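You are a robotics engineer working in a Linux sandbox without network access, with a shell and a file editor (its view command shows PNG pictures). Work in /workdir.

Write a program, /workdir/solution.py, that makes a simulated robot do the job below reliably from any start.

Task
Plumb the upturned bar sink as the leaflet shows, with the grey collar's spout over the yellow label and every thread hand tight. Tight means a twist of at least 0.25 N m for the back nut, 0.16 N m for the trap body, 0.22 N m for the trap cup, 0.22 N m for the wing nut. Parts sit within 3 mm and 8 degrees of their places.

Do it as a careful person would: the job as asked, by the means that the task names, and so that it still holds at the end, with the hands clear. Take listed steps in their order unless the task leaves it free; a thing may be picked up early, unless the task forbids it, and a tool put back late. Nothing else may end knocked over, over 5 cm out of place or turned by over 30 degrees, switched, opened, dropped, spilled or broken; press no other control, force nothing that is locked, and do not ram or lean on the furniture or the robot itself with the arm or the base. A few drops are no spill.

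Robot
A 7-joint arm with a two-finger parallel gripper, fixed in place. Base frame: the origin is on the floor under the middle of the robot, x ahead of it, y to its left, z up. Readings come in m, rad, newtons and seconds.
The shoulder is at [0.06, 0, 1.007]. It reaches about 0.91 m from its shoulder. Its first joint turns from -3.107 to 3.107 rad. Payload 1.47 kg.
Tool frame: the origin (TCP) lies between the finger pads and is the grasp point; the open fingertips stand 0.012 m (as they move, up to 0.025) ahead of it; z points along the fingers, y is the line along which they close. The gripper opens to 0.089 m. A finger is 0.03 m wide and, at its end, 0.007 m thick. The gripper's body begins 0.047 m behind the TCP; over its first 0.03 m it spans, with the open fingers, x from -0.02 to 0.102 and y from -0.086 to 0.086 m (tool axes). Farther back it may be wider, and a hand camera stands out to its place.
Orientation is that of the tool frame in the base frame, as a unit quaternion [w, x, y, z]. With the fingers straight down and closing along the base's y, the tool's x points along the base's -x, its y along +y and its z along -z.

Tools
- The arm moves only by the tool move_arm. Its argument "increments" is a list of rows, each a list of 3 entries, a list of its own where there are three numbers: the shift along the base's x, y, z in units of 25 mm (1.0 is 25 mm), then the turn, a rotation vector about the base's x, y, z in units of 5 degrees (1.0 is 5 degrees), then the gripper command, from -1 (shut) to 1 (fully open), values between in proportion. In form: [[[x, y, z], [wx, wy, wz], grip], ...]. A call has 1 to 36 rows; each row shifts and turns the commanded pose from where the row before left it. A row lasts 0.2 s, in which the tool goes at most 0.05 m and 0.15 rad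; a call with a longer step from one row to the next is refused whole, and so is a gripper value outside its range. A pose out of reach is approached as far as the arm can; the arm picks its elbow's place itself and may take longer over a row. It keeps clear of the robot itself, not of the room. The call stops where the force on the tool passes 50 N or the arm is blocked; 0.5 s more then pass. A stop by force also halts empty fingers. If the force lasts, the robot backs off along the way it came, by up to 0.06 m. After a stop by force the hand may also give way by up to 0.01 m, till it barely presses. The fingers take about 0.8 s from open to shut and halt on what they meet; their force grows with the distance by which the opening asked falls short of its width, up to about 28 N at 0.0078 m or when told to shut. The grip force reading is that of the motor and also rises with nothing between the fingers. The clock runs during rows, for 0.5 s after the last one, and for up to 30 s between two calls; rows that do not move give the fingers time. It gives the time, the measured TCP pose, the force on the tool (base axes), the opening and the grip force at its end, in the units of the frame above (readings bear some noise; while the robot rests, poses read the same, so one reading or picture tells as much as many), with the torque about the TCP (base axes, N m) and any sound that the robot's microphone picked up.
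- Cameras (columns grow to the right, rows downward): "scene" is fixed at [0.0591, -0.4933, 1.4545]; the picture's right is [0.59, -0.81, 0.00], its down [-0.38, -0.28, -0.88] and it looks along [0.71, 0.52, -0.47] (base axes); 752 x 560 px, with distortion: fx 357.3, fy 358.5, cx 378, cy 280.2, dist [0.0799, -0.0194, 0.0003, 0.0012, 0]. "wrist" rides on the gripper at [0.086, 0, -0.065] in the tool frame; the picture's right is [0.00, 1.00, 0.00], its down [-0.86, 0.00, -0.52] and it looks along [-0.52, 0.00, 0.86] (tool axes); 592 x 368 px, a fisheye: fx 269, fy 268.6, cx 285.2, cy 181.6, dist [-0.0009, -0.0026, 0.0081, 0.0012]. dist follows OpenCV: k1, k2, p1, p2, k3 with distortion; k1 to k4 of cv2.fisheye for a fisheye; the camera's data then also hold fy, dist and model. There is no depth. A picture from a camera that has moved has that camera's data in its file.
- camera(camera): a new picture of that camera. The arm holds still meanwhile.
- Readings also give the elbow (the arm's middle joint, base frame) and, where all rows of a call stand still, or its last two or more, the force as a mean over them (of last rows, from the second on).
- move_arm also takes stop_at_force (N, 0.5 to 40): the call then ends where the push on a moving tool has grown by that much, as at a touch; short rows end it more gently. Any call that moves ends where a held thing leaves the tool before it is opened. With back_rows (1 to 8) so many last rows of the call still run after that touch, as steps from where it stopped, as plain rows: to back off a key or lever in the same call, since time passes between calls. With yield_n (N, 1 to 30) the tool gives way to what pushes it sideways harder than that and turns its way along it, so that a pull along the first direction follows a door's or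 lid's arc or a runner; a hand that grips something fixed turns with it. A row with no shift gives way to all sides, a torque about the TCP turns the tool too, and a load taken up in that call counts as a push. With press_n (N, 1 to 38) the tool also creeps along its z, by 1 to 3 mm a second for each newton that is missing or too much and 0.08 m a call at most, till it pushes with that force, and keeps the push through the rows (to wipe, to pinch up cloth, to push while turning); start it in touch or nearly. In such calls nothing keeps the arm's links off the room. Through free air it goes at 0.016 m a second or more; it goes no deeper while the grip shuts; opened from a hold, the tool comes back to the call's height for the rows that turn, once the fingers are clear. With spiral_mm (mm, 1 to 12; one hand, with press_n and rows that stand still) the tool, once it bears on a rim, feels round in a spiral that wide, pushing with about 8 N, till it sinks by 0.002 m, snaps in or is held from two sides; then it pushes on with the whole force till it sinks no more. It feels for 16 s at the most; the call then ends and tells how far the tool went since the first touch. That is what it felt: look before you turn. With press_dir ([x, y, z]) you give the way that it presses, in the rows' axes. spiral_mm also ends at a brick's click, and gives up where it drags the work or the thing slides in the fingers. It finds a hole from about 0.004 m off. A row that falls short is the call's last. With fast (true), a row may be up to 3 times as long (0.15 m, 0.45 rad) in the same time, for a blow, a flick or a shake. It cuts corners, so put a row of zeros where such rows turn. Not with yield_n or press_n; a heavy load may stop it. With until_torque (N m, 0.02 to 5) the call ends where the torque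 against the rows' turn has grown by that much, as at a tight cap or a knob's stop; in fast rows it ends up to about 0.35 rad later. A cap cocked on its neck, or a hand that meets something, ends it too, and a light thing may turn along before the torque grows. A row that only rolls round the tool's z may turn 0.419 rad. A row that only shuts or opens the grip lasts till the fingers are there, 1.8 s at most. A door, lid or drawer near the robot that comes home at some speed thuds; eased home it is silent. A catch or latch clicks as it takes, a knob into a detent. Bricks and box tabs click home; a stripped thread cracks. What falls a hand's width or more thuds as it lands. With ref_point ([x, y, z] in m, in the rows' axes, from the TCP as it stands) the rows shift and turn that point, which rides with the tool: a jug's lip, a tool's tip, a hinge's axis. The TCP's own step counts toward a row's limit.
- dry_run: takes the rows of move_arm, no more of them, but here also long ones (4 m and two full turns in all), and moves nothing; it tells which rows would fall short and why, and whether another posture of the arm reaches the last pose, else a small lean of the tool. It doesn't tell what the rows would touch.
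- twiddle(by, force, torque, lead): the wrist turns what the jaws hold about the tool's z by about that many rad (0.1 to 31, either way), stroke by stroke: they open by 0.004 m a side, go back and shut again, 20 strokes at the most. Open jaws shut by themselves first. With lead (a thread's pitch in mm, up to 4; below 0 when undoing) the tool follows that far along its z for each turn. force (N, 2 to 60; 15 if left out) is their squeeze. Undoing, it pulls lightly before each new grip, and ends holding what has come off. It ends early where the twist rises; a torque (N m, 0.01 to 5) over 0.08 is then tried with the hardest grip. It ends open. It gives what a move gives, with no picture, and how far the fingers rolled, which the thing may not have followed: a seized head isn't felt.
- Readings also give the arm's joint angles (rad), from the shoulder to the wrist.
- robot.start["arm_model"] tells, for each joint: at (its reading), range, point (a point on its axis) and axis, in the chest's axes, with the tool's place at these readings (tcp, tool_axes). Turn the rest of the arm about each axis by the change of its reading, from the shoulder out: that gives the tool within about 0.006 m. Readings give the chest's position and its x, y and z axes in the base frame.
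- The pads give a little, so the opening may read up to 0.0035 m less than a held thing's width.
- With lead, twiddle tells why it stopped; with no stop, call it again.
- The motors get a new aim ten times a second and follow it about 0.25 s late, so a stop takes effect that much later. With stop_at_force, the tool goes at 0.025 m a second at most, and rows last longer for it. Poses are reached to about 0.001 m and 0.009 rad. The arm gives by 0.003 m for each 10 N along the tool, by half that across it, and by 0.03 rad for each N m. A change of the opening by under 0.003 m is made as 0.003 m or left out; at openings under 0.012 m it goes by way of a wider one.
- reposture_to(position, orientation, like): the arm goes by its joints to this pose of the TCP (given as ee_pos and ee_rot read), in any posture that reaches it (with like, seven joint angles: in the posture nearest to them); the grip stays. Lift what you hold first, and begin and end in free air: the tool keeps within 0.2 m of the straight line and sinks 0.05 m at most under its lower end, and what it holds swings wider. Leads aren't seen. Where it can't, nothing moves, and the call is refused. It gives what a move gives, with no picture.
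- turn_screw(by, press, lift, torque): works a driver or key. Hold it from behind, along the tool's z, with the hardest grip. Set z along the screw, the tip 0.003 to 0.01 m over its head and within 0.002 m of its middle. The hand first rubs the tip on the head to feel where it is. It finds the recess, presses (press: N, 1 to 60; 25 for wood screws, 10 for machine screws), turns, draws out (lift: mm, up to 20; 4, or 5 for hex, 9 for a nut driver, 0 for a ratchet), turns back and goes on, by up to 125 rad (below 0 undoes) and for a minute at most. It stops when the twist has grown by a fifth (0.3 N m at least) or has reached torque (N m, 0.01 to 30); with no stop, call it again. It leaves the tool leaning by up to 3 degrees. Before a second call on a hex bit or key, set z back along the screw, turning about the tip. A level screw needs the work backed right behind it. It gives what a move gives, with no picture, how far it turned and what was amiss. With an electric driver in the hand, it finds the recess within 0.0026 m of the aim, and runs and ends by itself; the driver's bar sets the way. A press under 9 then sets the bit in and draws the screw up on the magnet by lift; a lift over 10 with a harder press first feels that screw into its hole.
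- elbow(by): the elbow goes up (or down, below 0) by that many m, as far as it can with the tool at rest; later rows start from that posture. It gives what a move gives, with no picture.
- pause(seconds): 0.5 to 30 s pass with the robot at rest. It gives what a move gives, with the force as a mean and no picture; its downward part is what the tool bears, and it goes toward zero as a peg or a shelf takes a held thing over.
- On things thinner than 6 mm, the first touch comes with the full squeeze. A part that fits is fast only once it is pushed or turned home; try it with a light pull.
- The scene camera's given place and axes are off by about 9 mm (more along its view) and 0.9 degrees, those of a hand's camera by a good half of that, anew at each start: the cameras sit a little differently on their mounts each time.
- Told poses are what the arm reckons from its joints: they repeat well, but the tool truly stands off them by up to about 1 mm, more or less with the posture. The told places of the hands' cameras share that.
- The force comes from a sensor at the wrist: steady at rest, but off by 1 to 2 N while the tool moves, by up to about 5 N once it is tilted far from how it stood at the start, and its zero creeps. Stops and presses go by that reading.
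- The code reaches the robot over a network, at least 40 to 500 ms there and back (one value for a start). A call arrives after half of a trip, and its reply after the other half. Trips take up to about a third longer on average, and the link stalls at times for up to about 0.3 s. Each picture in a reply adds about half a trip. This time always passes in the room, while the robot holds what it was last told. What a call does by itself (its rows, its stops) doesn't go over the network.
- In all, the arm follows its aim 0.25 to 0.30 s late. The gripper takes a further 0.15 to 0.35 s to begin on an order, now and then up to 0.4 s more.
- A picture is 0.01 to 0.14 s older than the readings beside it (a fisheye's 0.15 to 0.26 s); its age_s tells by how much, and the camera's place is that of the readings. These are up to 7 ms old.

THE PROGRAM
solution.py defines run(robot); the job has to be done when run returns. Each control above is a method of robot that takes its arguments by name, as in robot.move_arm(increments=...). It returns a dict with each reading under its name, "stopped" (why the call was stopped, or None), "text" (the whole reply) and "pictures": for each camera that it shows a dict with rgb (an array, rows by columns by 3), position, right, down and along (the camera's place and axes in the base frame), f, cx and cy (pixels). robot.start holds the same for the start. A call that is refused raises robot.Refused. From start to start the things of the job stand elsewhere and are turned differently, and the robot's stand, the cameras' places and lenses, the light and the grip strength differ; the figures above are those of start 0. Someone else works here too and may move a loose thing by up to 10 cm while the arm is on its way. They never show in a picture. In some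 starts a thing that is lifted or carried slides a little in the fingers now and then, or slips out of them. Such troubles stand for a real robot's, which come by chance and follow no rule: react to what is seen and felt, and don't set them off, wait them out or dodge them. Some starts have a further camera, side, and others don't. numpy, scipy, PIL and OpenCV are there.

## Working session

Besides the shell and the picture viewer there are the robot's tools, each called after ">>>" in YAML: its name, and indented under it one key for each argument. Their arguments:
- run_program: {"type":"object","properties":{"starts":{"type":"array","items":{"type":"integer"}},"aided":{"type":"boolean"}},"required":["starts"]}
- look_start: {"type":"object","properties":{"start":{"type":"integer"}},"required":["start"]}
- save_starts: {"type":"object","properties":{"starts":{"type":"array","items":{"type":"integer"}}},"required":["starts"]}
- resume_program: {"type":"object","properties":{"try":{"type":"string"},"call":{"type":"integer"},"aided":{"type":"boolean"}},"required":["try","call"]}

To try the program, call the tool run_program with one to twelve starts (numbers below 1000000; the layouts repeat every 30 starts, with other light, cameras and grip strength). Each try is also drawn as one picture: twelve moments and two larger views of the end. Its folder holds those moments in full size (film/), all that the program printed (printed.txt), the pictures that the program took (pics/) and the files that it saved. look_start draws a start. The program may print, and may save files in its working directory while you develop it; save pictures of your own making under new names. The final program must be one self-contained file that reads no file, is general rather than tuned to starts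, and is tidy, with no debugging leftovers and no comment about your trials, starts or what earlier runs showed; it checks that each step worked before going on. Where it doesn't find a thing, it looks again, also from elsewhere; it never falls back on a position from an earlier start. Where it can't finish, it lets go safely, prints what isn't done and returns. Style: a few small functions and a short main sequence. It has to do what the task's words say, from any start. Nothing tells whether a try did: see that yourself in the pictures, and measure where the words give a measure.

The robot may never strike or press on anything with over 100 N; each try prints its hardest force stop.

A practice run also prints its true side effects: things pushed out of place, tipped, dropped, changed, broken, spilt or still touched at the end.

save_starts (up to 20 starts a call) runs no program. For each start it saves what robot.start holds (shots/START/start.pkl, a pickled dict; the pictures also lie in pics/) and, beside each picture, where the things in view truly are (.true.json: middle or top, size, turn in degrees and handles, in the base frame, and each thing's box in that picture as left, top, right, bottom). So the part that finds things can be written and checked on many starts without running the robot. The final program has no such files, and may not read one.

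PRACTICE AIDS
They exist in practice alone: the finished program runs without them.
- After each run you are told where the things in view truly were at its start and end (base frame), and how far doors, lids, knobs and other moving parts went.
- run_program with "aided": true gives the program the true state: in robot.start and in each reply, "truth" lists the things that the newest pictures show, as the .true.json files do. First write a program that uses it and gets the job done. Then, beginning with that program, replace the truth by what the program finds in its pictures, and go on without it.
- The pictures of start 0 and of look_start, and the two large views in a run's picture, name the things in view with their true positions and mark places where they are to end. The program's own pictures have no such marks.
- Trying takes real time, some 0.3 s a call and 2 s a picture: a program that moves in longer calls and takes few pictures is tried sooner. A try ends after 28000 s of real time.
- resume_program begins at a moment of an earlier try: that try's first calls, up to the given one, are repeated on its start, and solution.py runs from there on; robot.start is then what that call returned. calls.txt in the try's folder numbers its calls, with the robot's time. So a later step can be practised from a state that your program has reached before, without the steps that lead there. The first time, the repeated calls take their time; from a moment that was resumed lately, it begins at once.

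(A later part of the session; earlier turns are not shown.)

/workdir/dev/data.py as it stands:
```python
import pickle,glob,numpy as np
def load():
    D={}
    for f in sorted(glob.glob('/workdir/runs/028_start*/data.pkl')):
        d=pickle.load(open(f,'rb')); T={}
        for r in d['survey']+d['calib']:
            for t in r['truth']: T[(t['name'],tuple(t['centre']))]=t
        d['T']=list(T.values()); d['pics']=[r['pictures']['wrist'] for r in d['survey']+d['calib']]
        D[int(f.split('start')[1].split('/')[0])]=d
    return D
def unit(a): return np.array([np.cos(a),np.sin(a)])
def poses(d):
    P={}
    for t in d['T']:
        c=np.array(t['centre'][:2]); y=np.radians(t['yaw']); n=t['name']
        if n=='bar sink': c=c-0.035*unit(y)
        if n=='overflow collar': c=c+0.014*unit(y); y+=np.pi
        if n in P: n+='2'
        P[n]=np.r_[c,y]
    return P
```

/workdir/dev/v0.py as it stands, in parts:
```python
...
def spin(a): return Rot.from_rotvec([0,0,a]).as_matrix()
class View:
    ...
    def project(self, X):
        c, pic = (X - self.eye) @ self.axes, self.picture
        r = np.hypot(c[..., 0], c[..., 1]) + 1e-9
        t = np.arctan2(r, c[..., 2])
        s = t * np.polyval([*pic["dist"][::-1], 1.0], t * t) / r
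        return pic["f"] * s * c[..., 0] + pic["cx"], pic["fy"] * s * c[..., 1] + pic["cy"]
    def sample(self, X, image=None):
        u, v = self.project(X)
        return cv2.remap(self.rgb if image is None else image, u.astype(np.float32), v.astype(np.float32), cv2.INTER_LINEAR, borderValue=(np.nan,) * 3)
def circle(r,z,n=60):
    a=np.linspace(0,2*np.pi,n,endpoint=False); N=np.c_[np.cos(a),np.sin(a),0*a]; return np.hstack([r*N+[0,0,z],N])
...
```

```bash
cd /workdir/dev && cat > t3.py <<'E'
from data import *
from v0 import *
D=load(); C=pickle.load(open('cal.pkl','rb'))
def feat(rgb):
    l=np.log(cv2.GaussianBlur(rgb,(0,0),0.6)+4); return np.dstack([l.mean(2),l[...,0]-l[...,2],l[...,1]-(l[...,0]+l[...,2])/2])
S={}
pts={'blue washer':(.013,.76),'black gasket':(.0255,.761),'red seal':(.026,.76),'clamp disc':(.014,.749),'back nut':(.024,.752),'overflow collar':(.025,.758),'dip tube':(.0145,.815),'trap cup':(.018,.795),'wing nut':(.007,.75),'trap body':(.008,.78),'seal rest':(.008,.75),'bar sink':(.01,.896)}
for s,d in D.items():
    V=[View(p,C[s][:6]) for p in d['pics']]; F=[feat(v.rgb) for v in V]
    gx,gy=np.meshgrid(np.arange(.42,.8,.005),np.arange(-.25,.6,.005)); G=np.dstack([gx,gy,0*gx+.74])
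    a=np.vstack([v.sample(G,f).reshape(-1,3) for v,f in zip(V[:7],F)]); a=a[~np.isnan(a[:,0])]
    ref=np.median(a[a[:,1]<np.percentile(a[:,1],40)],0); t=a[np.abs(a[:,1]-ref[1])<0.1]-ref
    print(s,ref.round(3),'table',np.percentile(t[:,1],[1,10,50,90]).round(3))
    P=poses(d)
    for n,(r,z) in pts.items():
        X=circle(r,z,24)[None,:,:3]+[*P[n][:2],0]
        for v,f in zip(V[:7],F):
            c=X[0].mean(0); u,w=v.project(c)
            if np.hypot(*(c-v.eye)[:2])>0.9*(v.eye[2]-z) or w>225 or w<15: continue
            S.setdefault(n,[]).append(v.sample(X,f)[0]-ref)
    X=np.array([[[*(P['bar sink'][:2]-0.066*unit(P['bar sink'][2])),.84]]]); S.setdefault('label',[]).append(V[10].sample(X,F[10])[0]-ref)
for n,a in S.items():
    a=np.vstack(a); a=a[~np.isnan(a[:,0])]
    print(f'{n:16s}',len(a),*[np.percentile(a[:,k],[5,25,50,75,95]).round(2) for k in range(3)])
E
python3 t3.py
```

```text
30 [ 4.779 -0.067  0.007] table [-0.054 -0.028  0.007  0.047]
32 [ 4.709 -0.184  0.025] table [-0.057 -0.031  0.002  0.039]
33 [ 4.803 -0.141  0.03 ] table [-0.047 -0.024  0.011  0.048]
37 [ 4.812 -0.158  0.029] table [-0.047 -0.026  0.009  0.047]
38 [ 4.876 -0.257  0.033] table [-0.048 -0.024  0.012  0.048]
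41 [ 4.794 -0.191  0.036] table [-0.048 -0.025  0.01   0.048]
45 [ 4.785 -0.303  0.014] table [-0.051 -0.025  0.011  0.048]
47 [ 4.688 -0.108  0.008] table [-0.051 -0.025  0.01   0.048]
51 [ 4.74  -0.262  0.03 ] table [-0.058 -0.029  0.006  0.043]
55 [ 4.85  -0.235  0.021] table [-0.052 -0.028  0.008  0.047]
58 [ 4.637 -0.046  0.022] table [-0.052 -0.028  0.01   0.052]
59 [ 4.739 -0.163 -0.007] table [-0.052 -0.027  0.01   0.048]
blue washer      648 [-0.3  -0.25 -0.18 -0.14 -0.05] [-0.79 -0.75 -0.7  -0.65 -0.61] [-0.05 -0.04 -0.03 -0.02 -0.  ]
red seal         504 [-0.43 -0.35 -0.29 -0.21 -0.07] [0.93 1.12 1.18 1.23 1.3 ] [-0.32 -0.29 -0.26 -0.23 -0.17]
clamp disc       384 [0.17 0.22 0.31 0.59 0.8 ] [0.26 0.28 0.28 0.29 0.31] [-0.01 -0.   -0.    0.    0.01]
back nut         528 [0.35 0.49 0.54 0.58 0.64] [0.2  0.25 0.26 0.28 0.3 ] [-0.02 -0.01 -0.   -0.    0.  ]
overflow collar  528 [0.07 0.12 0.16 0.21 0.27] [0.17 0.2  0.21 0.22 0.23] [-0.02 -0.02 -0.01 -0.01 -0.01]
dip tube         384 [-0.07  0.04  0.11  0.17  0.25] [0.12 0.16 0.18 0.2  0.22] [-0.02 -0.02 -0.01 -0.01 -0.  ]
trap cup         336 [0.44 0.56 0.61 0.65 0.71] [0.25 0.27 0.28 0.29 0.31] [-0.01 -0.01 -0.    0.    0.01]
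wing nut         480 [-0.69 -0.44 -0.24  0.09  0.32] [0.64 0.89 1.06 1.2  1.36] [0.08 0.18 0.23 0.26 0.31]
trap body        480 [0.3  0.46 0.56 0.62 0.69] [0.26 0.28 0.29 0.3  0.31] [-0.01 -0.   -0.    0.    0.  ]
seal rest        552 [-0.04  0.07  0.13  0.18  0.24] [0.74 0.76 0.78 0.79 0.82] [0.05 0.06 0.06 0.06 0.07]
label            12 [0.04 0.24 0.25 0.34 0.37] [0.75 1.31 1.36 1.42 1.58] [0.21 0.42 0.44 0.46 0.51]
black gasket     382 [-0.99 -0.86 -0.76 -0.65 -0.47] [0.29 0.36 0.41 0.47 0.57] [-0.02 -0.01 -0.    0.01  0.02]
bar sink         240 [-0.56 -0.49 -0.32 -0.25 -0.16] [0.21 0.22 0.23 0.24 0.25] [-0.03 -0.02 -0.02 -0.01 -0.01]
```

```bash
cd /workdir/dev && cat > v1.py <<'E'
from v0 import *
from dataclasses import dataclass
TABLE=0.74
# brightness, red over blue, green over both: middle and spread, in logarithms over the table's colour
COLOURS = {
    "table": ((0, 0, 0), (9, 0.07, 9)),
    "blue": ((0, -0.7, 0), (9, 0.3, 9)),
    "red": ((0, 1.15, -0.27), (9, 0.5, 0.14)),
    "brass": ((0, 1.1, 0.25), (9, 0.5, 0.12)),
    "yellow": ((0.2, 1.35, 0.44), (0.5, 0.5, 0.16)),
    "wood": ((0, 0.78, 0.06), (9, 0.25, 0.06)),
    "white": ((0.4, 0.3, 0), (0.7, 0.13, 0.08)),
    "steel": ((0.2, 0.27, 0), (9, 0.13, 0.08)),
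    "grey": ((-0.2, 0.19, 0), (0.7, 0.09, 0.08)),
    "black": ((-0.9, 0.35, 0), (0.45, 0.3, 0.1)),
    "dark": ((-0.4, 0.23, 0), (0.35, 0.12, 0.08)),
}
def tones(view):
    log=np.log(view.rgb+4); t=np.dstack([log.mean(2),log[...,0]-log[...,2],log[...,1]-(log[...,0]+log[...,2])/2])
    dark=(view.rgb.mean(2)<52).astype(np.uint8)
    dark=cv2.morphologyEx(dark,cv2.MORPH_OPEN,np.ones((9,9),np.uint8))
    n,lab=cv2.connectedComponents(dark)
    hand=np.isin(lab,np.unique(lab[-12:]))&(lab>0)
    t[cv2.dilate(hand.astype(np.uint8),np.ones((5,5),np.uint8))>0]=np.nan
    return t
def likeness(views,colour,X,ref):
    mid,spread=COLOURS[colour]; total=np.zeros(X.shape[:2]); weight=total+0.02
    for v in views:
        like=np.exp(-np.sum(((v.sample(X,v.tones)-ref-mid)/spread)**2,-1)**2)
        w=np.isfinite(like)*((v.eye[2]-X[...,2])/np.linalg.norm(X-v.eye,axis=-1))**4
        total+=w*np.nan_to_num(like); weight=weight+w
    return total/weight
def grid(centre,reach,cell,z=0):
    s=np.arange(-round(reach/cell),round(reach/cell)+1)*cell
    x,y=np.meshgrid(s+centre[0],s+centre[1]); return np.dstack([x,y,0*x+z])
def outside(boxes,X):
    "boxes: x, y, half x, half y, radius"
    return np.min([np.hypot(np.maximum(abs(X[...,0]-x)-hx,0),np.maximum(abs(X[...,1]-y)-hy,0))-r for x,y,hx,hy,r in boxes],0)
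@dataclass
class Shape:
    colour:str; boxes:list; levels:tuple; bore:float=0; turns:float=0; band:float=0.008
    def size(s): return max(np.hypot(abs(x)+hx,abs(y)+hy)+r for x,y,hx,hy,r in s.boxes)
def scores(views,shape,centre,reach,cell,yaws,ref):
    span=shape.size()+shape.band; K=grid((0,0),span,cell); m=len(K)//2
    seen=np.mean([likeness(views,shape.colour,grid(centre,(round(reach/cell)+m)*cell,cell,z),ref) for z in shape.levels],0)
    out=[]
    for yaw in yaws:
        d=outside(shape.boxes,K@spin(yaw))
        if shape.bore: d=np.maximum(d,shape.bore-np.hypot(K[...,0],K[...,1]))
        face=np.clip(0.5-d/cell,0,1); band=np.clip(0.5-(d-shape.band)/cell,0,1)-face
        out.append(cv2.filter2D(seen,-1,face/face.sum()-band/band.sum())[m:-m,m:-m])
    return np.array(out),grid(centre,reach,cell)
def disc(r): return [(0,0,0,0,r)]
S={
'label':Shape('yellow',[(0,0,0.010,0.019,0.001)],(0.84,),turns=np.pi),
'bar sink':Shape('dark',disc(0.018),(0.896,),band=0.004),
'waste leaflet':Shape('white',[(0,0,0.209,0.01,0.001)],(0.75,),turns=np.pi,band=0.02),
'seal rest':Shape('wood',[(0,0,0.074,0.074,0.001)],(0.748,),turns=np.pi/2),
'blue washer':Shape('blue',disc(0.021),(0.76,),0.0045),
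'red seal':Shape('red',disc(0.029),(0.76,),0.0235),
'black gasket':Shape('black',disc(0.029),(0.76,),0.022),
'trap body':Shape('white',[(0.029,0,0.028,0.027,0.001),(0.066,0,0.007,0.0215,0.001),(0.0425,-0.045,0.014,0.0145,0.001)],(0.768,),turns=2*np.pi),
'trap cup':Shape('white',disc(0.029),(0.742,0.792)),
'back nut':Shape('white',disc(0.028),(0.741,0.752),0.0215),
'overflow collar':Shape('grey',disc(0.028)+[(0.04,0,0.015,0.0065,0.001)],(0.742,0.756),0.022,2*np.pi),
'clamp disc':Shape('steel',disc(0.022),(0.741,0.749)),
'dip tube':Shape('grey',disc(0.016),(0.742,0.78,0.815)),
'wing nut':Shape('brass',disc(0.009)+[(0,0,0.019,0.001,0.001)],(0.745,0.755),turns=np.pi,band=0.005),
}
E
cat > t4.py <<'E'
from data import *
from v1 import *
import time
D=load(); C=pickle.load(open('cal.pkl','rb'))
for s,d in D.items():
    V=[View(p,C[s][:6]) for p in d['pics'][:7]]
    for v in V: v.tones=tones(v)
    G=grid((.6,.15),.3,.005,.74)
    a=np.vstack([v.sample(G,v.tones).reshape(-1,3) for v in V]); a=a[~np.isnan(a[:,0])]
    ref=np.median(a[a[:,1]<np.percentile(a[:,1],40)],0)
    P=poses(d); P['label']=np.r_[P['bar sink'][:2]-0.058*unit(P['bar sink'][2]),P['bar sink'][2]]
    b=P['trap body']; P['trap body']=np.r_[b[:2]-0.016*unit(b[2])-0.037*unit(b[2]+np.pi/2),b[2]+np.pi/2]
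    b=P['waste leaflet']; P['waste leaflet']=np.r_[b[:2]-0.085*unit(b[2]+np.pi/2),b[2]]
    o=[]; t=time.time()
    for n,sh in S.items():
        yaws=np.arange(0,max(sh.turns,0.01),0.15 if n!='waste leaflet' else 0.05)
        sc,X=scores(V,sh,(.6,.15),.6,.003 if n!='waste leaflet' else .006,yaws,ref); best=sc.max(0)
        near=np.min([np.linalg.norm(X[...,:2]-P[k][:2],axis=-1) for k in (n,n+'2') if k in P],0)<0.03
        i=np.unravel_index(np.where(near,best,-1).argmax(),best.shape); j=np.unravel_index(np.where(~near,best,-1).argmax(),best.shape)
        who=min(P,key=lambda k:np.linalg.norm(P[k][:2]-X[j][:2])); who=who.split()[-1] if np.linalg.norm(P[who][:2]-X[j][:2])<0.06 else '-'
        e=min(np.linalg.norm(X[i][:2]-P[k][:2]) for k in (n,n+'2') if k in P)
        dy=np.degrees((yaws[sc[:,i[0],i[1]].argmax()]-P[n][2]+sh.turns/2)%sh.turns-sh.turns/2) if sh.turns else 0
        o.append(f"{n.split()[-1][:4]} {best[i]:.2f}/{best[j]:.2f}{who[:4]} {e*1000:.0f}"+(f",{dy:.0f}" if sh.turns else ''))
    print(s,' | '.join(o),round(time.time()-t,1))
E
time python3 t4.py
```

```text
30 labe 0.48/0.04labe 2,1 | sink 0.77/0.39nut 1 | leaf 0.34/0.30leaf 3,1 | rest 0.30/0.22rest 2,5 | wash 0.73/0.00- 0 | seal 0.70/0.08seal 1 | gask 0.60/0.14- 1 | body 0.45/0.36body 2,2 | cup 0.45/0.36disc 1 | nut 0.52/0.25coll 3 | coll 0.48/0.20coll 1,-3 | disc 0.76/0.37- 1 | tube 0.36/0.20coll 4 | nut 0.38/0.10- 1,-6 3.7
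32 labe 0.51/0.03labe 1,-1 | sink 0.77/0.36nut 2 | leaf 0.34/0.33leaf 7,-0 | rest 0.35/0.22rest 1,-1 | wash 0.73/0.11- 2 | seal 0.65/0.08nut 2 | gask 0.64/0.17- 1 | body 0.53/0.41body 2,1 | cup 0.53/0.34body 2 | nut 0.54/0.19coll 1 | coll 0.46/0.20coll 2,-3 | disc 0.73/0.44body 2 | tube 0.26/0.24coll 1 | nut 0.33/0.13- 2,-2 3.8
33 labe 0.49/0.02labe 1,-4 | sink 0.67/0.37- 1 | leaf 0.38/0.34leaf 3,1 | rest 0.31/0.23rest 1,-4 | wash 0.71/0.02- 1 | seal 0.59/0.07wash 2 | gask 0.56/0.18- 1 | body 0.44/0.40cup 1,-1 | cup 0.52/0.35disc 2 | nut 0.33/0.26coll 2 | coll 0.47/0.21coll 3,6 | disc 0.75/0.38- 2 | tube 0.36/0.25coll 1 | nut 0.28/0.09labe 6,11 3.8
37 labe 0.55/0.02labe 1,2 | sink 0.77/0.33- 2 | leaf 0.40/0.35leaf 2,-0 | rest 0.32/0.22rest 3,-2 | wash 0.73/0.03- 2 | seal 0.53/0.07seal 3 | gask 0.59/0.14- 3 | body 0.47/0.39cup 2,-1 | cup 0.63/0.32body 1 | nut 0.48/0.24cup 3 | coll 0.42/0.19coll 3,3 | disc 0.73/0.36- 1 | tube 0.31/0.21- 3 | nut 0.34/0.09- 2,-1 3.5
38 labe 0.54/0.04labe 1,-4 | sink 0.62/0.36- 1 | leaf 0.39/0.35leaf 5,-1 | rest 0.33/0.21rest 2,0 | wash 0.72/0.13- 1 | seal 0.65/0.07seal 1 | gask 0.59/0.11- 0 | body 0.48/0.41cup 2,2 | cup 0.57/0.35disc 2 | nut 0.53/0.28coll 3 | coll 0.44/0.20tube 1,3 | disc 0.77/0.43body 2 | tube 0.36/0.22coll 1 | nut 0.40/0.11- 2,0 3.0
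41 labe 0.53/0.03labe 1,-7 | sink 0.75/0.37- 1 | leaf 0.36/0.32leaf 2,-0 | rest 0.30/0.21rest 2,4 | wash 0.71/0.12- 0 | seal 0.71/0.07seal 1 | gask 0.62/0.16- 1 | body 0.43/0.37cup 4,5 | cup 0.43/0.27- 1 | nut 0.59/0.30coll 1 | coll 0.43/0.18coll 1,1 | disc 0.71/0.36- 1 | tube 0.34/0.22coll 2 | nut 0.38/0.10labe 2,-13 3.5
45 labe 0.46/0.03labe 3,-1 | sink 0.65/0.42- 2 | leaf 0.35/0.33leaf 6,-0 | rest 0.32/0.22rest 1,1 | wash 0.68/0.00- 1 | seal 0.65/0.08seal 2 | gask 0.62/0.15- 2 | body 0.51/0.42cup 5,6 | cup 0.57/0.34body 0 | nut 0.57/0.28coll 3 | coll 0.42/0.18coll 1,-0 | disc 0.74/0.47body 3 | tube 0.29/0.17- 1 | nut 0.33/0.17labe 4,-2 3.5
47 labe 0.54/0.05labe 1,0 | sink 0.71/0.35- 1 | leaf 0.36/0.32leaf 4,-0 | rest 0.31/0.20rest 3,-3 | wash 0.72/0.02- 2 | seal 0.71/0.07seal 0 | gask 0.62/0.15- 1 | body 0.51/0.39cup 2,-0 | cup 0.50/0.30body 2 | nut 0.57/0.27coll 0 | coll 0.47/0.19coll 3,5 | disc 0.71/0.35- 3 | tube 0.20/0.32coll 2 | nut 0.34/0.12- 2,-2 3.5
51 labe 0.54/0.03labe 1,-6 | sink 0.69/0.40- 1 | leaf 0.35/0.31leaf 4,1 | rest 0.31/0.22rest 1,-1 | wash 0.65/0.00- 2 | seal 0.59/0.07rest 2 | gask 0.53/0.11- 1 | body 0.50/0.41body 1,2 | cup 0.64/0.35disc 3 | nut 0.57/0.25cup 4 | coll 0.39/0.20tube 3,-1 | disc 0.77/0.42body 2 | tube 0.43/0.20- 2 | nut 0.32/0.10labe 1,-1 3.3
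55 labe 0.46/0.03labe 1,-4 | sink 0.77/0.43- 1 | leaf 0.35/0.31leaf 7,1 | rest 0.32/0.21rest 1,-3 | wash 0.68/0.00- 1 | seal 0.63/0.07gask 1 | gask 0.56/0.16- 2 | body 0.49/0.39cup 1,1 | cup 0.47/0.33disc 1 | nut 0.54/0.22coll 2 | coll 0.42/0.19- 1,1 | disc 0.78/0.39- 1 | tube 0.38/0.18- 2 | nut 0.34/0.13labe 1,-5 3.6
58 labe 0.54/0.03labe 1,-3 | sink 0.67/0.44- 1 | leaf 0.36/0.33leaf 4,1 | rest 0.31/0.23rest 2,-4 | wash 0.68/0.00- 1 | seal 0.63/0.07seal 1 | gask 0.48/0.20- 2 | body 0.50/0.40cup 1,-3 | cup 0.57/0.32disc 1 | nut 0.49/0.28coll 1 | coll 0.43/0.20coll 1,1 | disc 0.64/0.36- 1 | tube 0.27/0.20coll 1 | nut 0.30/0.06labe 2,-2 3.8
59 labe 0.55/0.04labe 1,-4 | sink 0.78/0.47- 1 | leaf 0.37/0.33leaf 5,1 | rest 0.30/0.22rest 2,4 | wash 0.70/0.00- 1 | seal 0.66/0.08seal 1 | gask 0.63/0.12- 1 | body 0.48/0.41cup 4,5 | cup 0.56/0.41disc 1 | nut 0.49/0.22coll 1 | coll 0.45/0.19coll 1,0 | disc 0.79/0.38- 1 | tube 0.30/0.19- 2 | nut 0.27/0.08- 1,-0 3.2
real	0m43.333s
user	0m44.108s
sys	0m1.226s
```

```bash
cd /workdir && grep -h -E "^cam|^in|wing" runs/009_start1/printed.txt | cut -c1-200 | tail -12; echo; grep -h -E "^cam" runs/010_start1/printed.txt | cut -c1-250; echo; cut -c1-170 runs/011_start1/printed.txt | grep -v "^more" | head -30; echo; cut -c1-200 runs/008_start1/printed.txt | head -24
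```

```text
in t=232.0 p=[0.4762, 0.1281, 0.7996] yaw=0.503 F=[0.1, 0.3, -0.1] T=[-0.04, 0.0, 0.01] o=0.016 g=0.1 j7=-0.309 
   TRUTH wing nut [0.476, 0.128, 0.769] 29.0 0 [0.04, 0.018, 0.02]
in t=250.0 p=[0.4758, 0.1281, 0.7992] yaw=0.505 F=[0.2, 0.6, 0.2] T=[-0.08, 0.0, 0.01] o=0.016 g=0.0 j7=-0.344 
   TRUTH wing nut [0.476, 0.128, 0.769] -151.0 0 [0.04, 0.018, 0.02]
in t=269.9 p=[0.4764, 0.1278, 0.7994] yaw=0.503 F=[-0.2, 0.3, 0.0] T=[-0.05, -0.05, 0.0] o=0.016 g=0.1 j7=-0.346 
   TRUTH wing nut [0.476, 0.128, 0.768] 29.0 0 [0.04, 0.018, 0.02]
in t=289.2 p=[0.476, 0.1274, 0.7988] yaw=0.505 F=[-0.1, -0.1, -0.2] T=[0.01, -0.02, 0.01] o=0.016 g=0.0 j7=-0.374 
   TRUTH wing nut [0.476, 0.128, 0.767] -109.0 0 [0.04, 0.018, 0.02]
   TRUTH wing nut [0.476, 0.128, 0.767] -141.0 0 [0.04, 0.018, 0.02]
   TRUTH wing nut [0.476, 0.128, 0.767] -141.0 0 [0.04, 0.018, 0.02]
cam t=333.0 p=[0.4767, 0.0975, 0.7815] yaw=1.591 F=[-0.2, 0.6, 0.3] T=[-0.07, -0.03, 0.01] o=0.0 g=22.8 j7=-1.578 stopped in row 27: the force on the tool changed by as much as was asked; the commande
cam t=341.7 p=[0.506, 0.1281, 0.7746] yaw=1.593 F=[-0.8, 0.5, 1.8] T=[0.14, -0.05, 0.07] o=0.0 g=22.3 j7=-1.588 

cam t=402.2 p=[0.4756, 0.144, 0.8095] yaw=1.593 F=[0.2, 0.3, -0.3] T=[-0.06, 0.02, 0.0] o=0.0 g=21.6 j7=-1.457 stopped in row 20: the force on the tool changed by as much as was asked; the commanded pose now lie

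in t=346.5 p=[0.4756, 0.1277, 0.7936] yaw=0.683 F=[-0.1, -0.1, -0.1] T=[0.01, -0.03, 0.01] o=0.0128 g=0.0 j7=-0.635 
   TRUTH wing nut [0.476, 0.128, 0.767] 69.0 0 [0.04, 0.018, 0.02]
fin t=369.2 p=[0.4758, 0.128, 0.7937] yaw=-2.333 F=[0.2, -0.4, -0.3] T=[0.08, -0.04, 0.53] o=0.0156 g=15.4 j7=2.0 
   TRUTH bar sink [0.474, 0.238, 0.818] -89.0 0 [0.3, 0.23, 0.156]
   TRUTH blue washer [0.476, 0.128, 0.746] 91.0 0 [0.042, 0.042, 0.004]
   TRUTH clamp disc [0.476, 0.128, 0.752] -179.0 0 [0.044, 0.044, 0.009]
   TRUTH wing nut [0.476, 0.128, 0.767] 67.0 0 [0.04, 0.018, 0.02]
   TRUTH bar sink [0.474, 0.238, 0.818] -89.0 0 [0.3, 0.23, 0.156]
   TRUTH wing nut [0.476, 0.128, 0.767] 67.0 0 [0.04, 0.018, 0.02]
grip t=386.6 p=[0.4006, 0.5387, 0.7752] yaw=1.559 F=[0.0, 0.7, -0.3] T=[-0.11, 0.0, 0.01] o=0.0564 g=0.6 j7=-0.82  mean force: [0.03, 0.45, -0.18]
up t=388.2 p=[0.4008, 0.5385, 0.8] yaw=1.559 F=[-0.2, 0.5, -0.4] T=[-0.07, -0.03, 0.0] o=0.056 g=0.1 j7=-0.822 
   TRUTH black gasket [0.4, 0.537, 0.758] -92.0 0 [0.058, 0.058, 0.005]
   TRUTH black gasket [0.4, 0.461, 0.758] -91.0 0 [0.058, 0.058, 0.005]
  err [ 0.7 -0.9  0. ] [-4. -2. -1.]
  err [ 0.5 -0.4 -0.1] [ 3.  3. -1.]
  err [ 0.1  0.2 -0.2] [-4. -2. -4.]
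   TRUTH black gasket [0.4, 0.537, 0.758] -92.0 0 [0.058, 0.058, 0.005]
   TRUTH black gasket [0.4, 0.461, 0.758] -91.0 0 [0.058, 0.058, 0.005]
down t=402.9 p=[0.4727, 0.2732, 0.8621] yaw=0.804 F=[-0.3, 0.6, 1.7] T=[-0.1, -0.03, 0.0] o=0.056 g=0.2 j7=-0.464 
   TRUTH black gasket [0.4, 0.537, 0.758] -92.0 0 [0.058, 0.058, 0.005]
   TRUTH black gasket [0.4, 0.461, 0.758] -91.0 0 [0.058, 0.058, 0.005]
grip t=405.2 p=[0.4728, 0.2732, 0.8609] yaw=0.804 F=[0.2, 0.3, 0.0] T=[-0.05, 0.02, 0.01] o=0.068 g=0.1 j7=-0.466  mean force: [0.03, 0.54, 0.47]
   TRUTH bar sink [0.474, 0.238, 0.818] -89.0 0 [0.3, 0.23, 0.156]
   TRUTH black gasket [0.4, 0.537, 0.758] -92.0 0 [0.058, 0.058, 0.005]
   TRUTH black gasket [0.4, 0.461, 0.758] -91.0 0 [0.058, 0.058, 0.005]

ccw t=91.2 p=[0.4758, 0.1278, 0.798] yaw=-1.045 F=[-1.2, 1.1, -0.8] T=[-0.02, 0.05, 0.0] o=0.018 g=28.0 j7=1.326 
   TRUTH wing nut [0.476, 0.127, 0.78] 120.0 1 [0.04, 0.018, 0.02]
ccw t=92.8 p=[0.4758, 0.128, 0.7928] yaw=-0.545 F=[-1.3, 0.1, -0.1] T=[-0.03, 0.0, 0.02] o=0.018 g=28.2 j7=0.834 
   TRUTH wing nut [0.476, 0.128, 0.774] 150.0 0 [0.04, 0.018, 0.02]
ccw t=94.4 p=[0.4776, 0.1272, 0.7925] yaw=-0.062 F=[-0.2, -3.4, 6.0] T=[0.63, 0.23, -0.45] o=0.018 g=27.6 j7=0.356 
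   TRUTH wing nut [0.476, 0.128, 0.774] 153.0 0 [0.04, 0.018, 0.02]
cw t=96.1 p=[0.4774, 0.1268, 0.7923] yaw=-0.570 F=[1.4, -3.0, 2.9] T=[-0.04, 0.05, 0.03] o=0.0176 g=27.6 j7=0.862 
   TRUTH wing nut [0.476, 0.128, 0.774] 127.0 0 [0.04, 0.018, 0.02]
cw t=97.7 p=[0.4767, 0.1264, 0.7924] yaw=-1.094 F=[-0.6, -3.8, 4.1] T=[-0.07, 0.04, 0.03] o=0.0176 g=27.9 j7=1.382 
   TRUTH wing nut [0.476, 0.128, 0.774] 97.0 0 [0.04, 0.018, 0.02]
cw t=99.3 p=[0.4763, 0.1263, 0.792] yaw=-1.616 F=[-1.8, -3.0, 2.7] T=[-0.05, -0.02, 0.03] o=0.0176 g=27.9 j7=1.88 
   TRUTH wing nut [0.476, 0.128, 0.774] 68.0 0 [0.04, 0.018, 0.02]
cw t=100.9 p=[0.4756, 0.1268, 0.7921] yaw=-2.140 F=[-2.1, -3.1, 2.9] T=[0.0, 0.0, 0.04] o=0.0176 g=28.3 j7=2.396 
   TRUTH wing nut [0.476, 0.128, 0.774] 38.0 0 [0.04, 0.018, 0.02]
cw t=102.6 p=[0.4751, 0.1271, 0.792] yaw=-2.661 F=[-3.0, -1.8, 3.2] T=[-0.04, 0.03, 0.03] o=0.0176 g=27.9 j7=2.904 
   TRUTH wing nut [0.476, 0.128, 0.774] 9.0 0 [0.04, 0.018, 0.02]
cw t=104.3 p=[0.4754, 0.1282, 0.7922] yaw=3.108 F=[-2.6, -1.5, -0.2] T=[0.82, -0.14, 0.3] o=0.0172 g=27.8 j7=3.044 
   TRUTH wing nut [0.477, 0.128, 0.774] -17.0 0 [0.04, 0.018, 0.02]
grip t=106.6 p=[0.4766, 0.1246, 0.7925] yaw=3.094 F=[-0.5, -5.9, 1.9] T=[0.38, 0.0, 0.06] o=0.0548 g=0.0 j7=3.051  mean force: [-0.86, -4.04, 1.12]
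   TRUTH wing nut [0.478, 0.131, 0.774] -17.0 0 [0.04, 0.018, 0.02]
back t=109.5 p=[0.4771, 0.1275, 0.7935] yaw=-0.042 F=[1.3, -2.1, 2.9] T=[0.26, 0.05, -0.06] o=0.0556 g=0.0 j7=0.173 
grip t=111.6 p=[0.4755, 0.1307, 0.7929] yaw=-0.036 F=[-1.0, 3.4, 1.6] T=[0.14, 0.07, -0.03] o=0.0172 g=27.4 j7=0.18  mean force: [-0.63, 1.87, 2.45]
   TRUTH wing nut [0.476, 0.131, 0.774] -17.0 0 [0.04, 0.018, 0.02]
cw t=115.1 p=[0.476, 0.1288, 0.7926] yaw=-2.836 F=[-1.2, -2.4, 2.9] T=[-0.05, 0.06, -0.02] o=0.0176 g=27.2 j7=2.779 stopped in row 11: the torque grew by the amount asked; the commanded pose is now th
```

```bash
cd /workdir && for n in 016 017 018 019 020 021 022 023 024 025 026 027; do echo "#### $n"; sed -n '/^def run/,$p' runs/${n}_start1/solution.py | cut -c1-200; done | tail -125
```

```text
    a.grip(0.0); a.truth('overflow collar')
    a.go(p+[0,0,0.1],step=0.02,tag='up'); a.truth('overflow collar')
    S=np.array([0.5,-0.25]); p2,R2=wall(S)
    a.go([0.47,0.58,0.98]); fly(a,[*p2[:2],0.98],R2); a.truth('overflow collar')
    a.go(p2+[0,0,0.012]); print(a.s['joint angles']);a.go(p2-[0,0,0.004],step=0.003,stop_at_force=3,tag='set'); a.grip(0.02); a.z(0.84); a.truth('overflow collar','bar sink')
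    y=azim(S); fly(a,[*S,0.84],down(y)); a.grip(0.07); a.pic()
#### 019
def run(robot):
    a=A(robot,w=0.07)
    tail=np.array([0.4727,0.2729]); S=np.array([0.5,-0.249])
    a.go([*S,0.83],down(np.radians(60))); a.z(0.744+tip(0.056),step=0.01); a.grip(0.045); a.z(0.96,tag='up'); a.pic()
    fly(a,[*tail,0.96],down(np.radians(91))); a.z(0.93,step=0.02,hold=1); a.truth('overflow collar')
    a.z(0.849+tip(0.056)-0.003,step=0.003,stop_at_force=4,tag='down'); a.truth('overflow collar')
    if a.p[2]>0.89: return
    a.grip(0.066); a.z(0.95); a.truth('overflow collar','bar sink')
    g=[0.4005,0.4615]
    fly(a,[*g,0.95],down(1.555)); a.z(0.80,w=0.068); a.z(0.753+tip(0.04),step=0.01); a.grip(0.038); a.pic()
    a.z(0.95,step=0.03,tag='up'); a.truth('black gasket')
    fly(a,[*tail,0.95],down(0.0)); a.z(0.93,step=0.02,hold=1); a.truth('black gasket')
    a.z(0.896-0.003+tip(0.038),step=0.003,tag='down'); a.truth('black gasket')
    for w in (0.044,0.05,0.054,0.058,0.064):
        a.go([*tail,0.896-0.003+tip(w)],w=w,hold=2,tag='open'); a.truth('black gasket')
    a.z(0.93,step=0.02); a.truth('black gasket')
#### 020
def run(robot):
    a=A(robot,w=0.064)
    tail=np.array([0.4727,0.2729]); S=np.array([0.5,-0.249])
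    a.go([*tail,0.925],w=0.051,hold=2)
    a.z(0.863+tip(0.051)-0.008,step=0.003,stop_at_force=30,hold=2,tag='push'); a.truth('black gasket','overflow collar')
    a.z(0.96)
    c=np.array([0.409,0.627]); y=azim(c); R=tilted(y,np.radians(20)); p=corner(c-0.006*R[:2,0],R,0.056)
    fly(a,p+[-0.02,-0.04,0.19],R); a.go(p+[0,0,0.04],w=0.07); a.go(p,step=0.005,stop_at_force=4,tag='at'); a.grip(0.045); a.go(p+[-0.02,-0.04,0.19],tag='up'); a.truth('back nut')
    R=tilted(azim(S)+1.57,np.radians(20)); p=corner(S-0.006*R[:2,0],R,0.056)
    fly(a,[*p[:2],0.96],R); a.go(p+[0,0,0.01]); a.go(p-[0,0,0.004],step=0.003,stop_at_force=3,tag='set'); print(a.s['joint angles']); a.grip(0.07); a.z(0.82)
    fly(a,[*S,0.82],down(azim(S))); a.truth('back nut')
    a.z(0.7425+tip(0.056),step=0.01); a.grip(0.045); a.z(0.96,tag='up'); a.pic()
    fly(a,[*tail,0.96],down(2.0)); a.z(0.93,step=0.02,hold=1); a.truth('back nut')
    a.z(0.89+tip(0.056),step=0.002,stop_at_force=4,tag='down'); a.truth('back nut')
    a.rows(O,O,3,0,'press',press_n=4); a.truth('back nut')
    for i in range(4):
        a.rows(O,-Z*0.8,4,0,'turn',press_n=4)
    a.truth('back nut','bar sink')
#### 021
def run(robot):
    a=A(robot,w=0.045)
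    for i in range(3):
        a.s=robot.twiddle(by=31,force=15,torque=0.34,lead=2.5); a.sync(); a.show('twiddle'); print(a.s['text'][:900]); a.truth('back nut','bar sink','overflow collar','black gasket')
        if 'torque' in (a.s['stopped'] or '') or a.p[2]<0.894: break
#### 022
def run(robot):
    a=A(robot,w=0.068)
    tail=np.array([0.4715,0.274]); S=np.array([0.5,-0.249])
    a.z(0.96)
    c=np.array([0.6928,0.1686]); R=down(np.radians(-3))
    fly(a,[*c,0.96],R); a.z(0.86,w=0.062,hold=1); a.pic()
    a.z(0.757+tip(0.046),step=0.005,stop_at_force=4,tag='at'); a.pic(); a.grip(0.035); a.pic(); a.z(0.96,tag='up'); a.truth('trap body')
    fly(a,[*S,0.96],down(azim(S)-1.05)); a.truth('trap body')
    R=tilted(azim(S)-1.05,np.pi/2)
    k=Kin(START1); q=k.ik(np.array([*S,0.9]),R,[-0.006,0.6,0,2.093,-1.584,1.567,2.83]); print(q)
    a.rep([*S,0.9],R,q.tolist()); a.show('flipped'); a.truth('trap body')
    a.z(0.83); print(a.s['joint angles']); a.z(0.81,step=0.003,stop_at_force=3,tag='set'); a.truth('trap body'); a.grip(0.062); a.z(0.95); a.truth('trap body')
    fly(a,[*S,0.95],down(azim(S))); a.z(0.89,hold=1); a.truth('trap body')
#### 023
def run(robot):
    a=A(robot,w=0.062)
    tail=np.array([0.4715,0.274]); S=np.array([0.5003,-0.261])
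    S=fit(see(a),S,[(0.0228,0.814),(0.0167,0.814)],free=True)
    a.go([*S,0.86]); a.z(0.801+tip(0.046),step=0.005,stop_at_force=4,tag='at'); a.grip(0.035); a.z(1.02,tag='up')
    fly(a,[*tail,1.02],down(2.0)); a.z(1.005,hold=2); v=see(a); tail=fit(v,tail,[(0.021,0.896),(0.018,0.896)],free=True)
    fit(v,a.s['ee_pos'],[(0.0228,a.s['ee_pos'][2]-tip(0.046)+0.013),(0.0167,a.s['ee_pos'][2]-tip(0.046)+0.013)],free=True)
    a.go([*tail,0.99]); a.z(0.955,step=0.002,stop_at_force=4,tag='down'); a.truth('trap body')
    a.rows(O,O,3,0,'press',press_n=4); a.truth('trap body')
    for i in range(5):
        a.rows(O,-Z*0.6,3,0,'turn',press_n=4)
    a.truth('trap body','bar sink')
#### 024
def run(robot):
    a=A(robot,w=0.035)
    strokes(a,0.056,0.035,0.27)
    a.grip(0.06); a.z(1.02,hold=2); a.truth('trap body','bar sink','overflow collar')
    v=see(a)
    for z in (0.954,0.956,0.958,0.96): fit(v,a.p,[(0.0226,z),(0.0168,z)],free=True)
#### 025
def run(robot):
    a=A(robot,w=0.06)
    neck=np.array([0.4722,0.2715]); g=np.array([0.4775,0.5357]); top=0.956
    fly(a,[0.46,0.5,1.0],down(1.555)); a.go([*g,0.84],w=0.068,hold=2); g=fit(see(a),g,[(0.029,0.76),(0.0235,0.76)],free=True)
    a.go([*g,0.80]); a.z(0.7525+tip(0.04),step=0.01); a.grip(0.038); a.pic()
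    a.go([0.46,0.5,1.02],step=0.03,tag='up'); a.truth('red seal')
    fly(a,[*neck,1.02],down(0.6)); a.z(1.0,step=0.02,hold=2); a.truth('red seal')
    a.z(top-0.003+tip(0.038),step=0.003,tag='down'); a.truth('red seal')
    for w in (0.044,0.05,0.054,0.058,0.064):
        a.go([*neck,top-0.003+tip(w)],w=w,hold=2,tag='open'); a.truth('red seal')
    a.z(0.99,step=0.02); a.go([*neck,0.99],w=0.052,hold=2)
    a.z(0.94+tip(0.052)-0.004,step=0.003,stop_at_force=30,hold=2,tag='push'); a.z(1.02); a.truth('red seal')
    t=np.array([0.3285,0.0424])
    fly(a,[*t,1.02],down(azim(t))); a.z(0.89,hold=2); t=fit(see(a),t,[(0.016,0.815),(0.013,0.815)],free=True)
    a.go([*t,0.86],w=0.046); a.z(0.795+tip(0.032),step=0.01,stop_at_force=4); a.grip(0.022); a.z(1.07,tag='up'); a.truth('dip tube')
    R=down(0.6); fly(a,[*(neck-0.05*R[:2,0]),1.07],R); a.z(1.06,hold=2); neck=fit(see(a),neck,[(0.0226,top),(0.0168,top)],free=True)
    a.go([*neck,1.05]); a.z(1.04,hold=2); a.pic(); a.z(0.99,step=0.003,stop_at_force=3,tag='in'); a.truth('dip tube')
#### 026
def run(robot):
    a=A(robot,w=0.022)
    a.rows(O,O,3,0,'spiral',press_n=8,spiral_mm=3); a.truth('dip tube','bar sink')
    a.z(0.98,step=0.003,stop_at_force=6,tag='in'); a.truth('dip tube')
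    a.z(0.98,step=0.003,stop_at_force=15,tag='in'); a.truth('dip tube','bar sink')
    a.grip(0.046); a.z(1.08); a.truth('dip tube')
    c=np.array([0.782,0.008]); y=azim(c); R=tilted(y,np.radians(15)); p=corner(c-0.004*R[:2,0],R,0.056,0.775)
    fly(a,p+[-0.04,0,0.26],R); a.go(p+[0,0,0.08],w=0.072,hold=2); c=fit(see(a),c,[(0.0275,0.797)],free=True); p=corner(c-0.004*R[:2,0],R,0.056,0.775)
    a.go(p,step=0.01,stop_at_force=4,tag='at'); a.grip(0.045); a.go(p+[-0.04,0,0.2]); a.truth('trap cup')
    S=np.array([0.5,-0.249]); R=tilted(azim(S)+1.0,np.radians(15)); p=corner(S-0.004*R[:2,0],R,0.056,0.775)
    fly(a,[*p[:2],1.0],R); a.go(p+[0,0,0.01]); a.go(p-[0,0,0.004],step=0.003,stop_at_force=3,tag='set'); a.grip(0.072); a.z(0.87)
    fly(a,[*S,0.87],down(azim(S))); S=fit(see(a),S,[(0.0275,0.797)],free=True)
    a.go([*S,0.85]); a.z(0.775+tip(0.056),step=0.01); a.grip(0.045); a.z(1.08); a.truth('trap cup')
#### 027
def run(robot):
    a=A(robot,w=0.045)
    neck=np.array([0.4722,0.2718]); R=down(2.0)
    fly(a,[*(neck-0.05*R[:2,0]),1.08],R); a.z(1.07,hold=2); fit(see(a),neck,[(0.0159,0.9815),(0.0128,0.9815)],free=True)
    a.go([*(neck+0.0037*R[:2,0]),1.06]); a.z(1.03,step=0.01); a.z(0.99,step=0.003,stop_at_force=3,tag='down'); a.truth('trap cup')
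    a.rows(O,O,3,0,'spiral',press_n=8,spiral_mm=3); a.truth('trap cup','bar sink')
    a.rows(O,-Z*0.6,3,0,'turn',press_n=4); a.truth('trap cup')
    a.grip(0.068); a.go([*neck,a.p[2]])
    strokes(a,0.068,0.045,0.3,step=0.3)
    a.grip(0.07); a.z(1.1); a.truth('trap cup','trap body','bar sink','red seal','dip tube')
```

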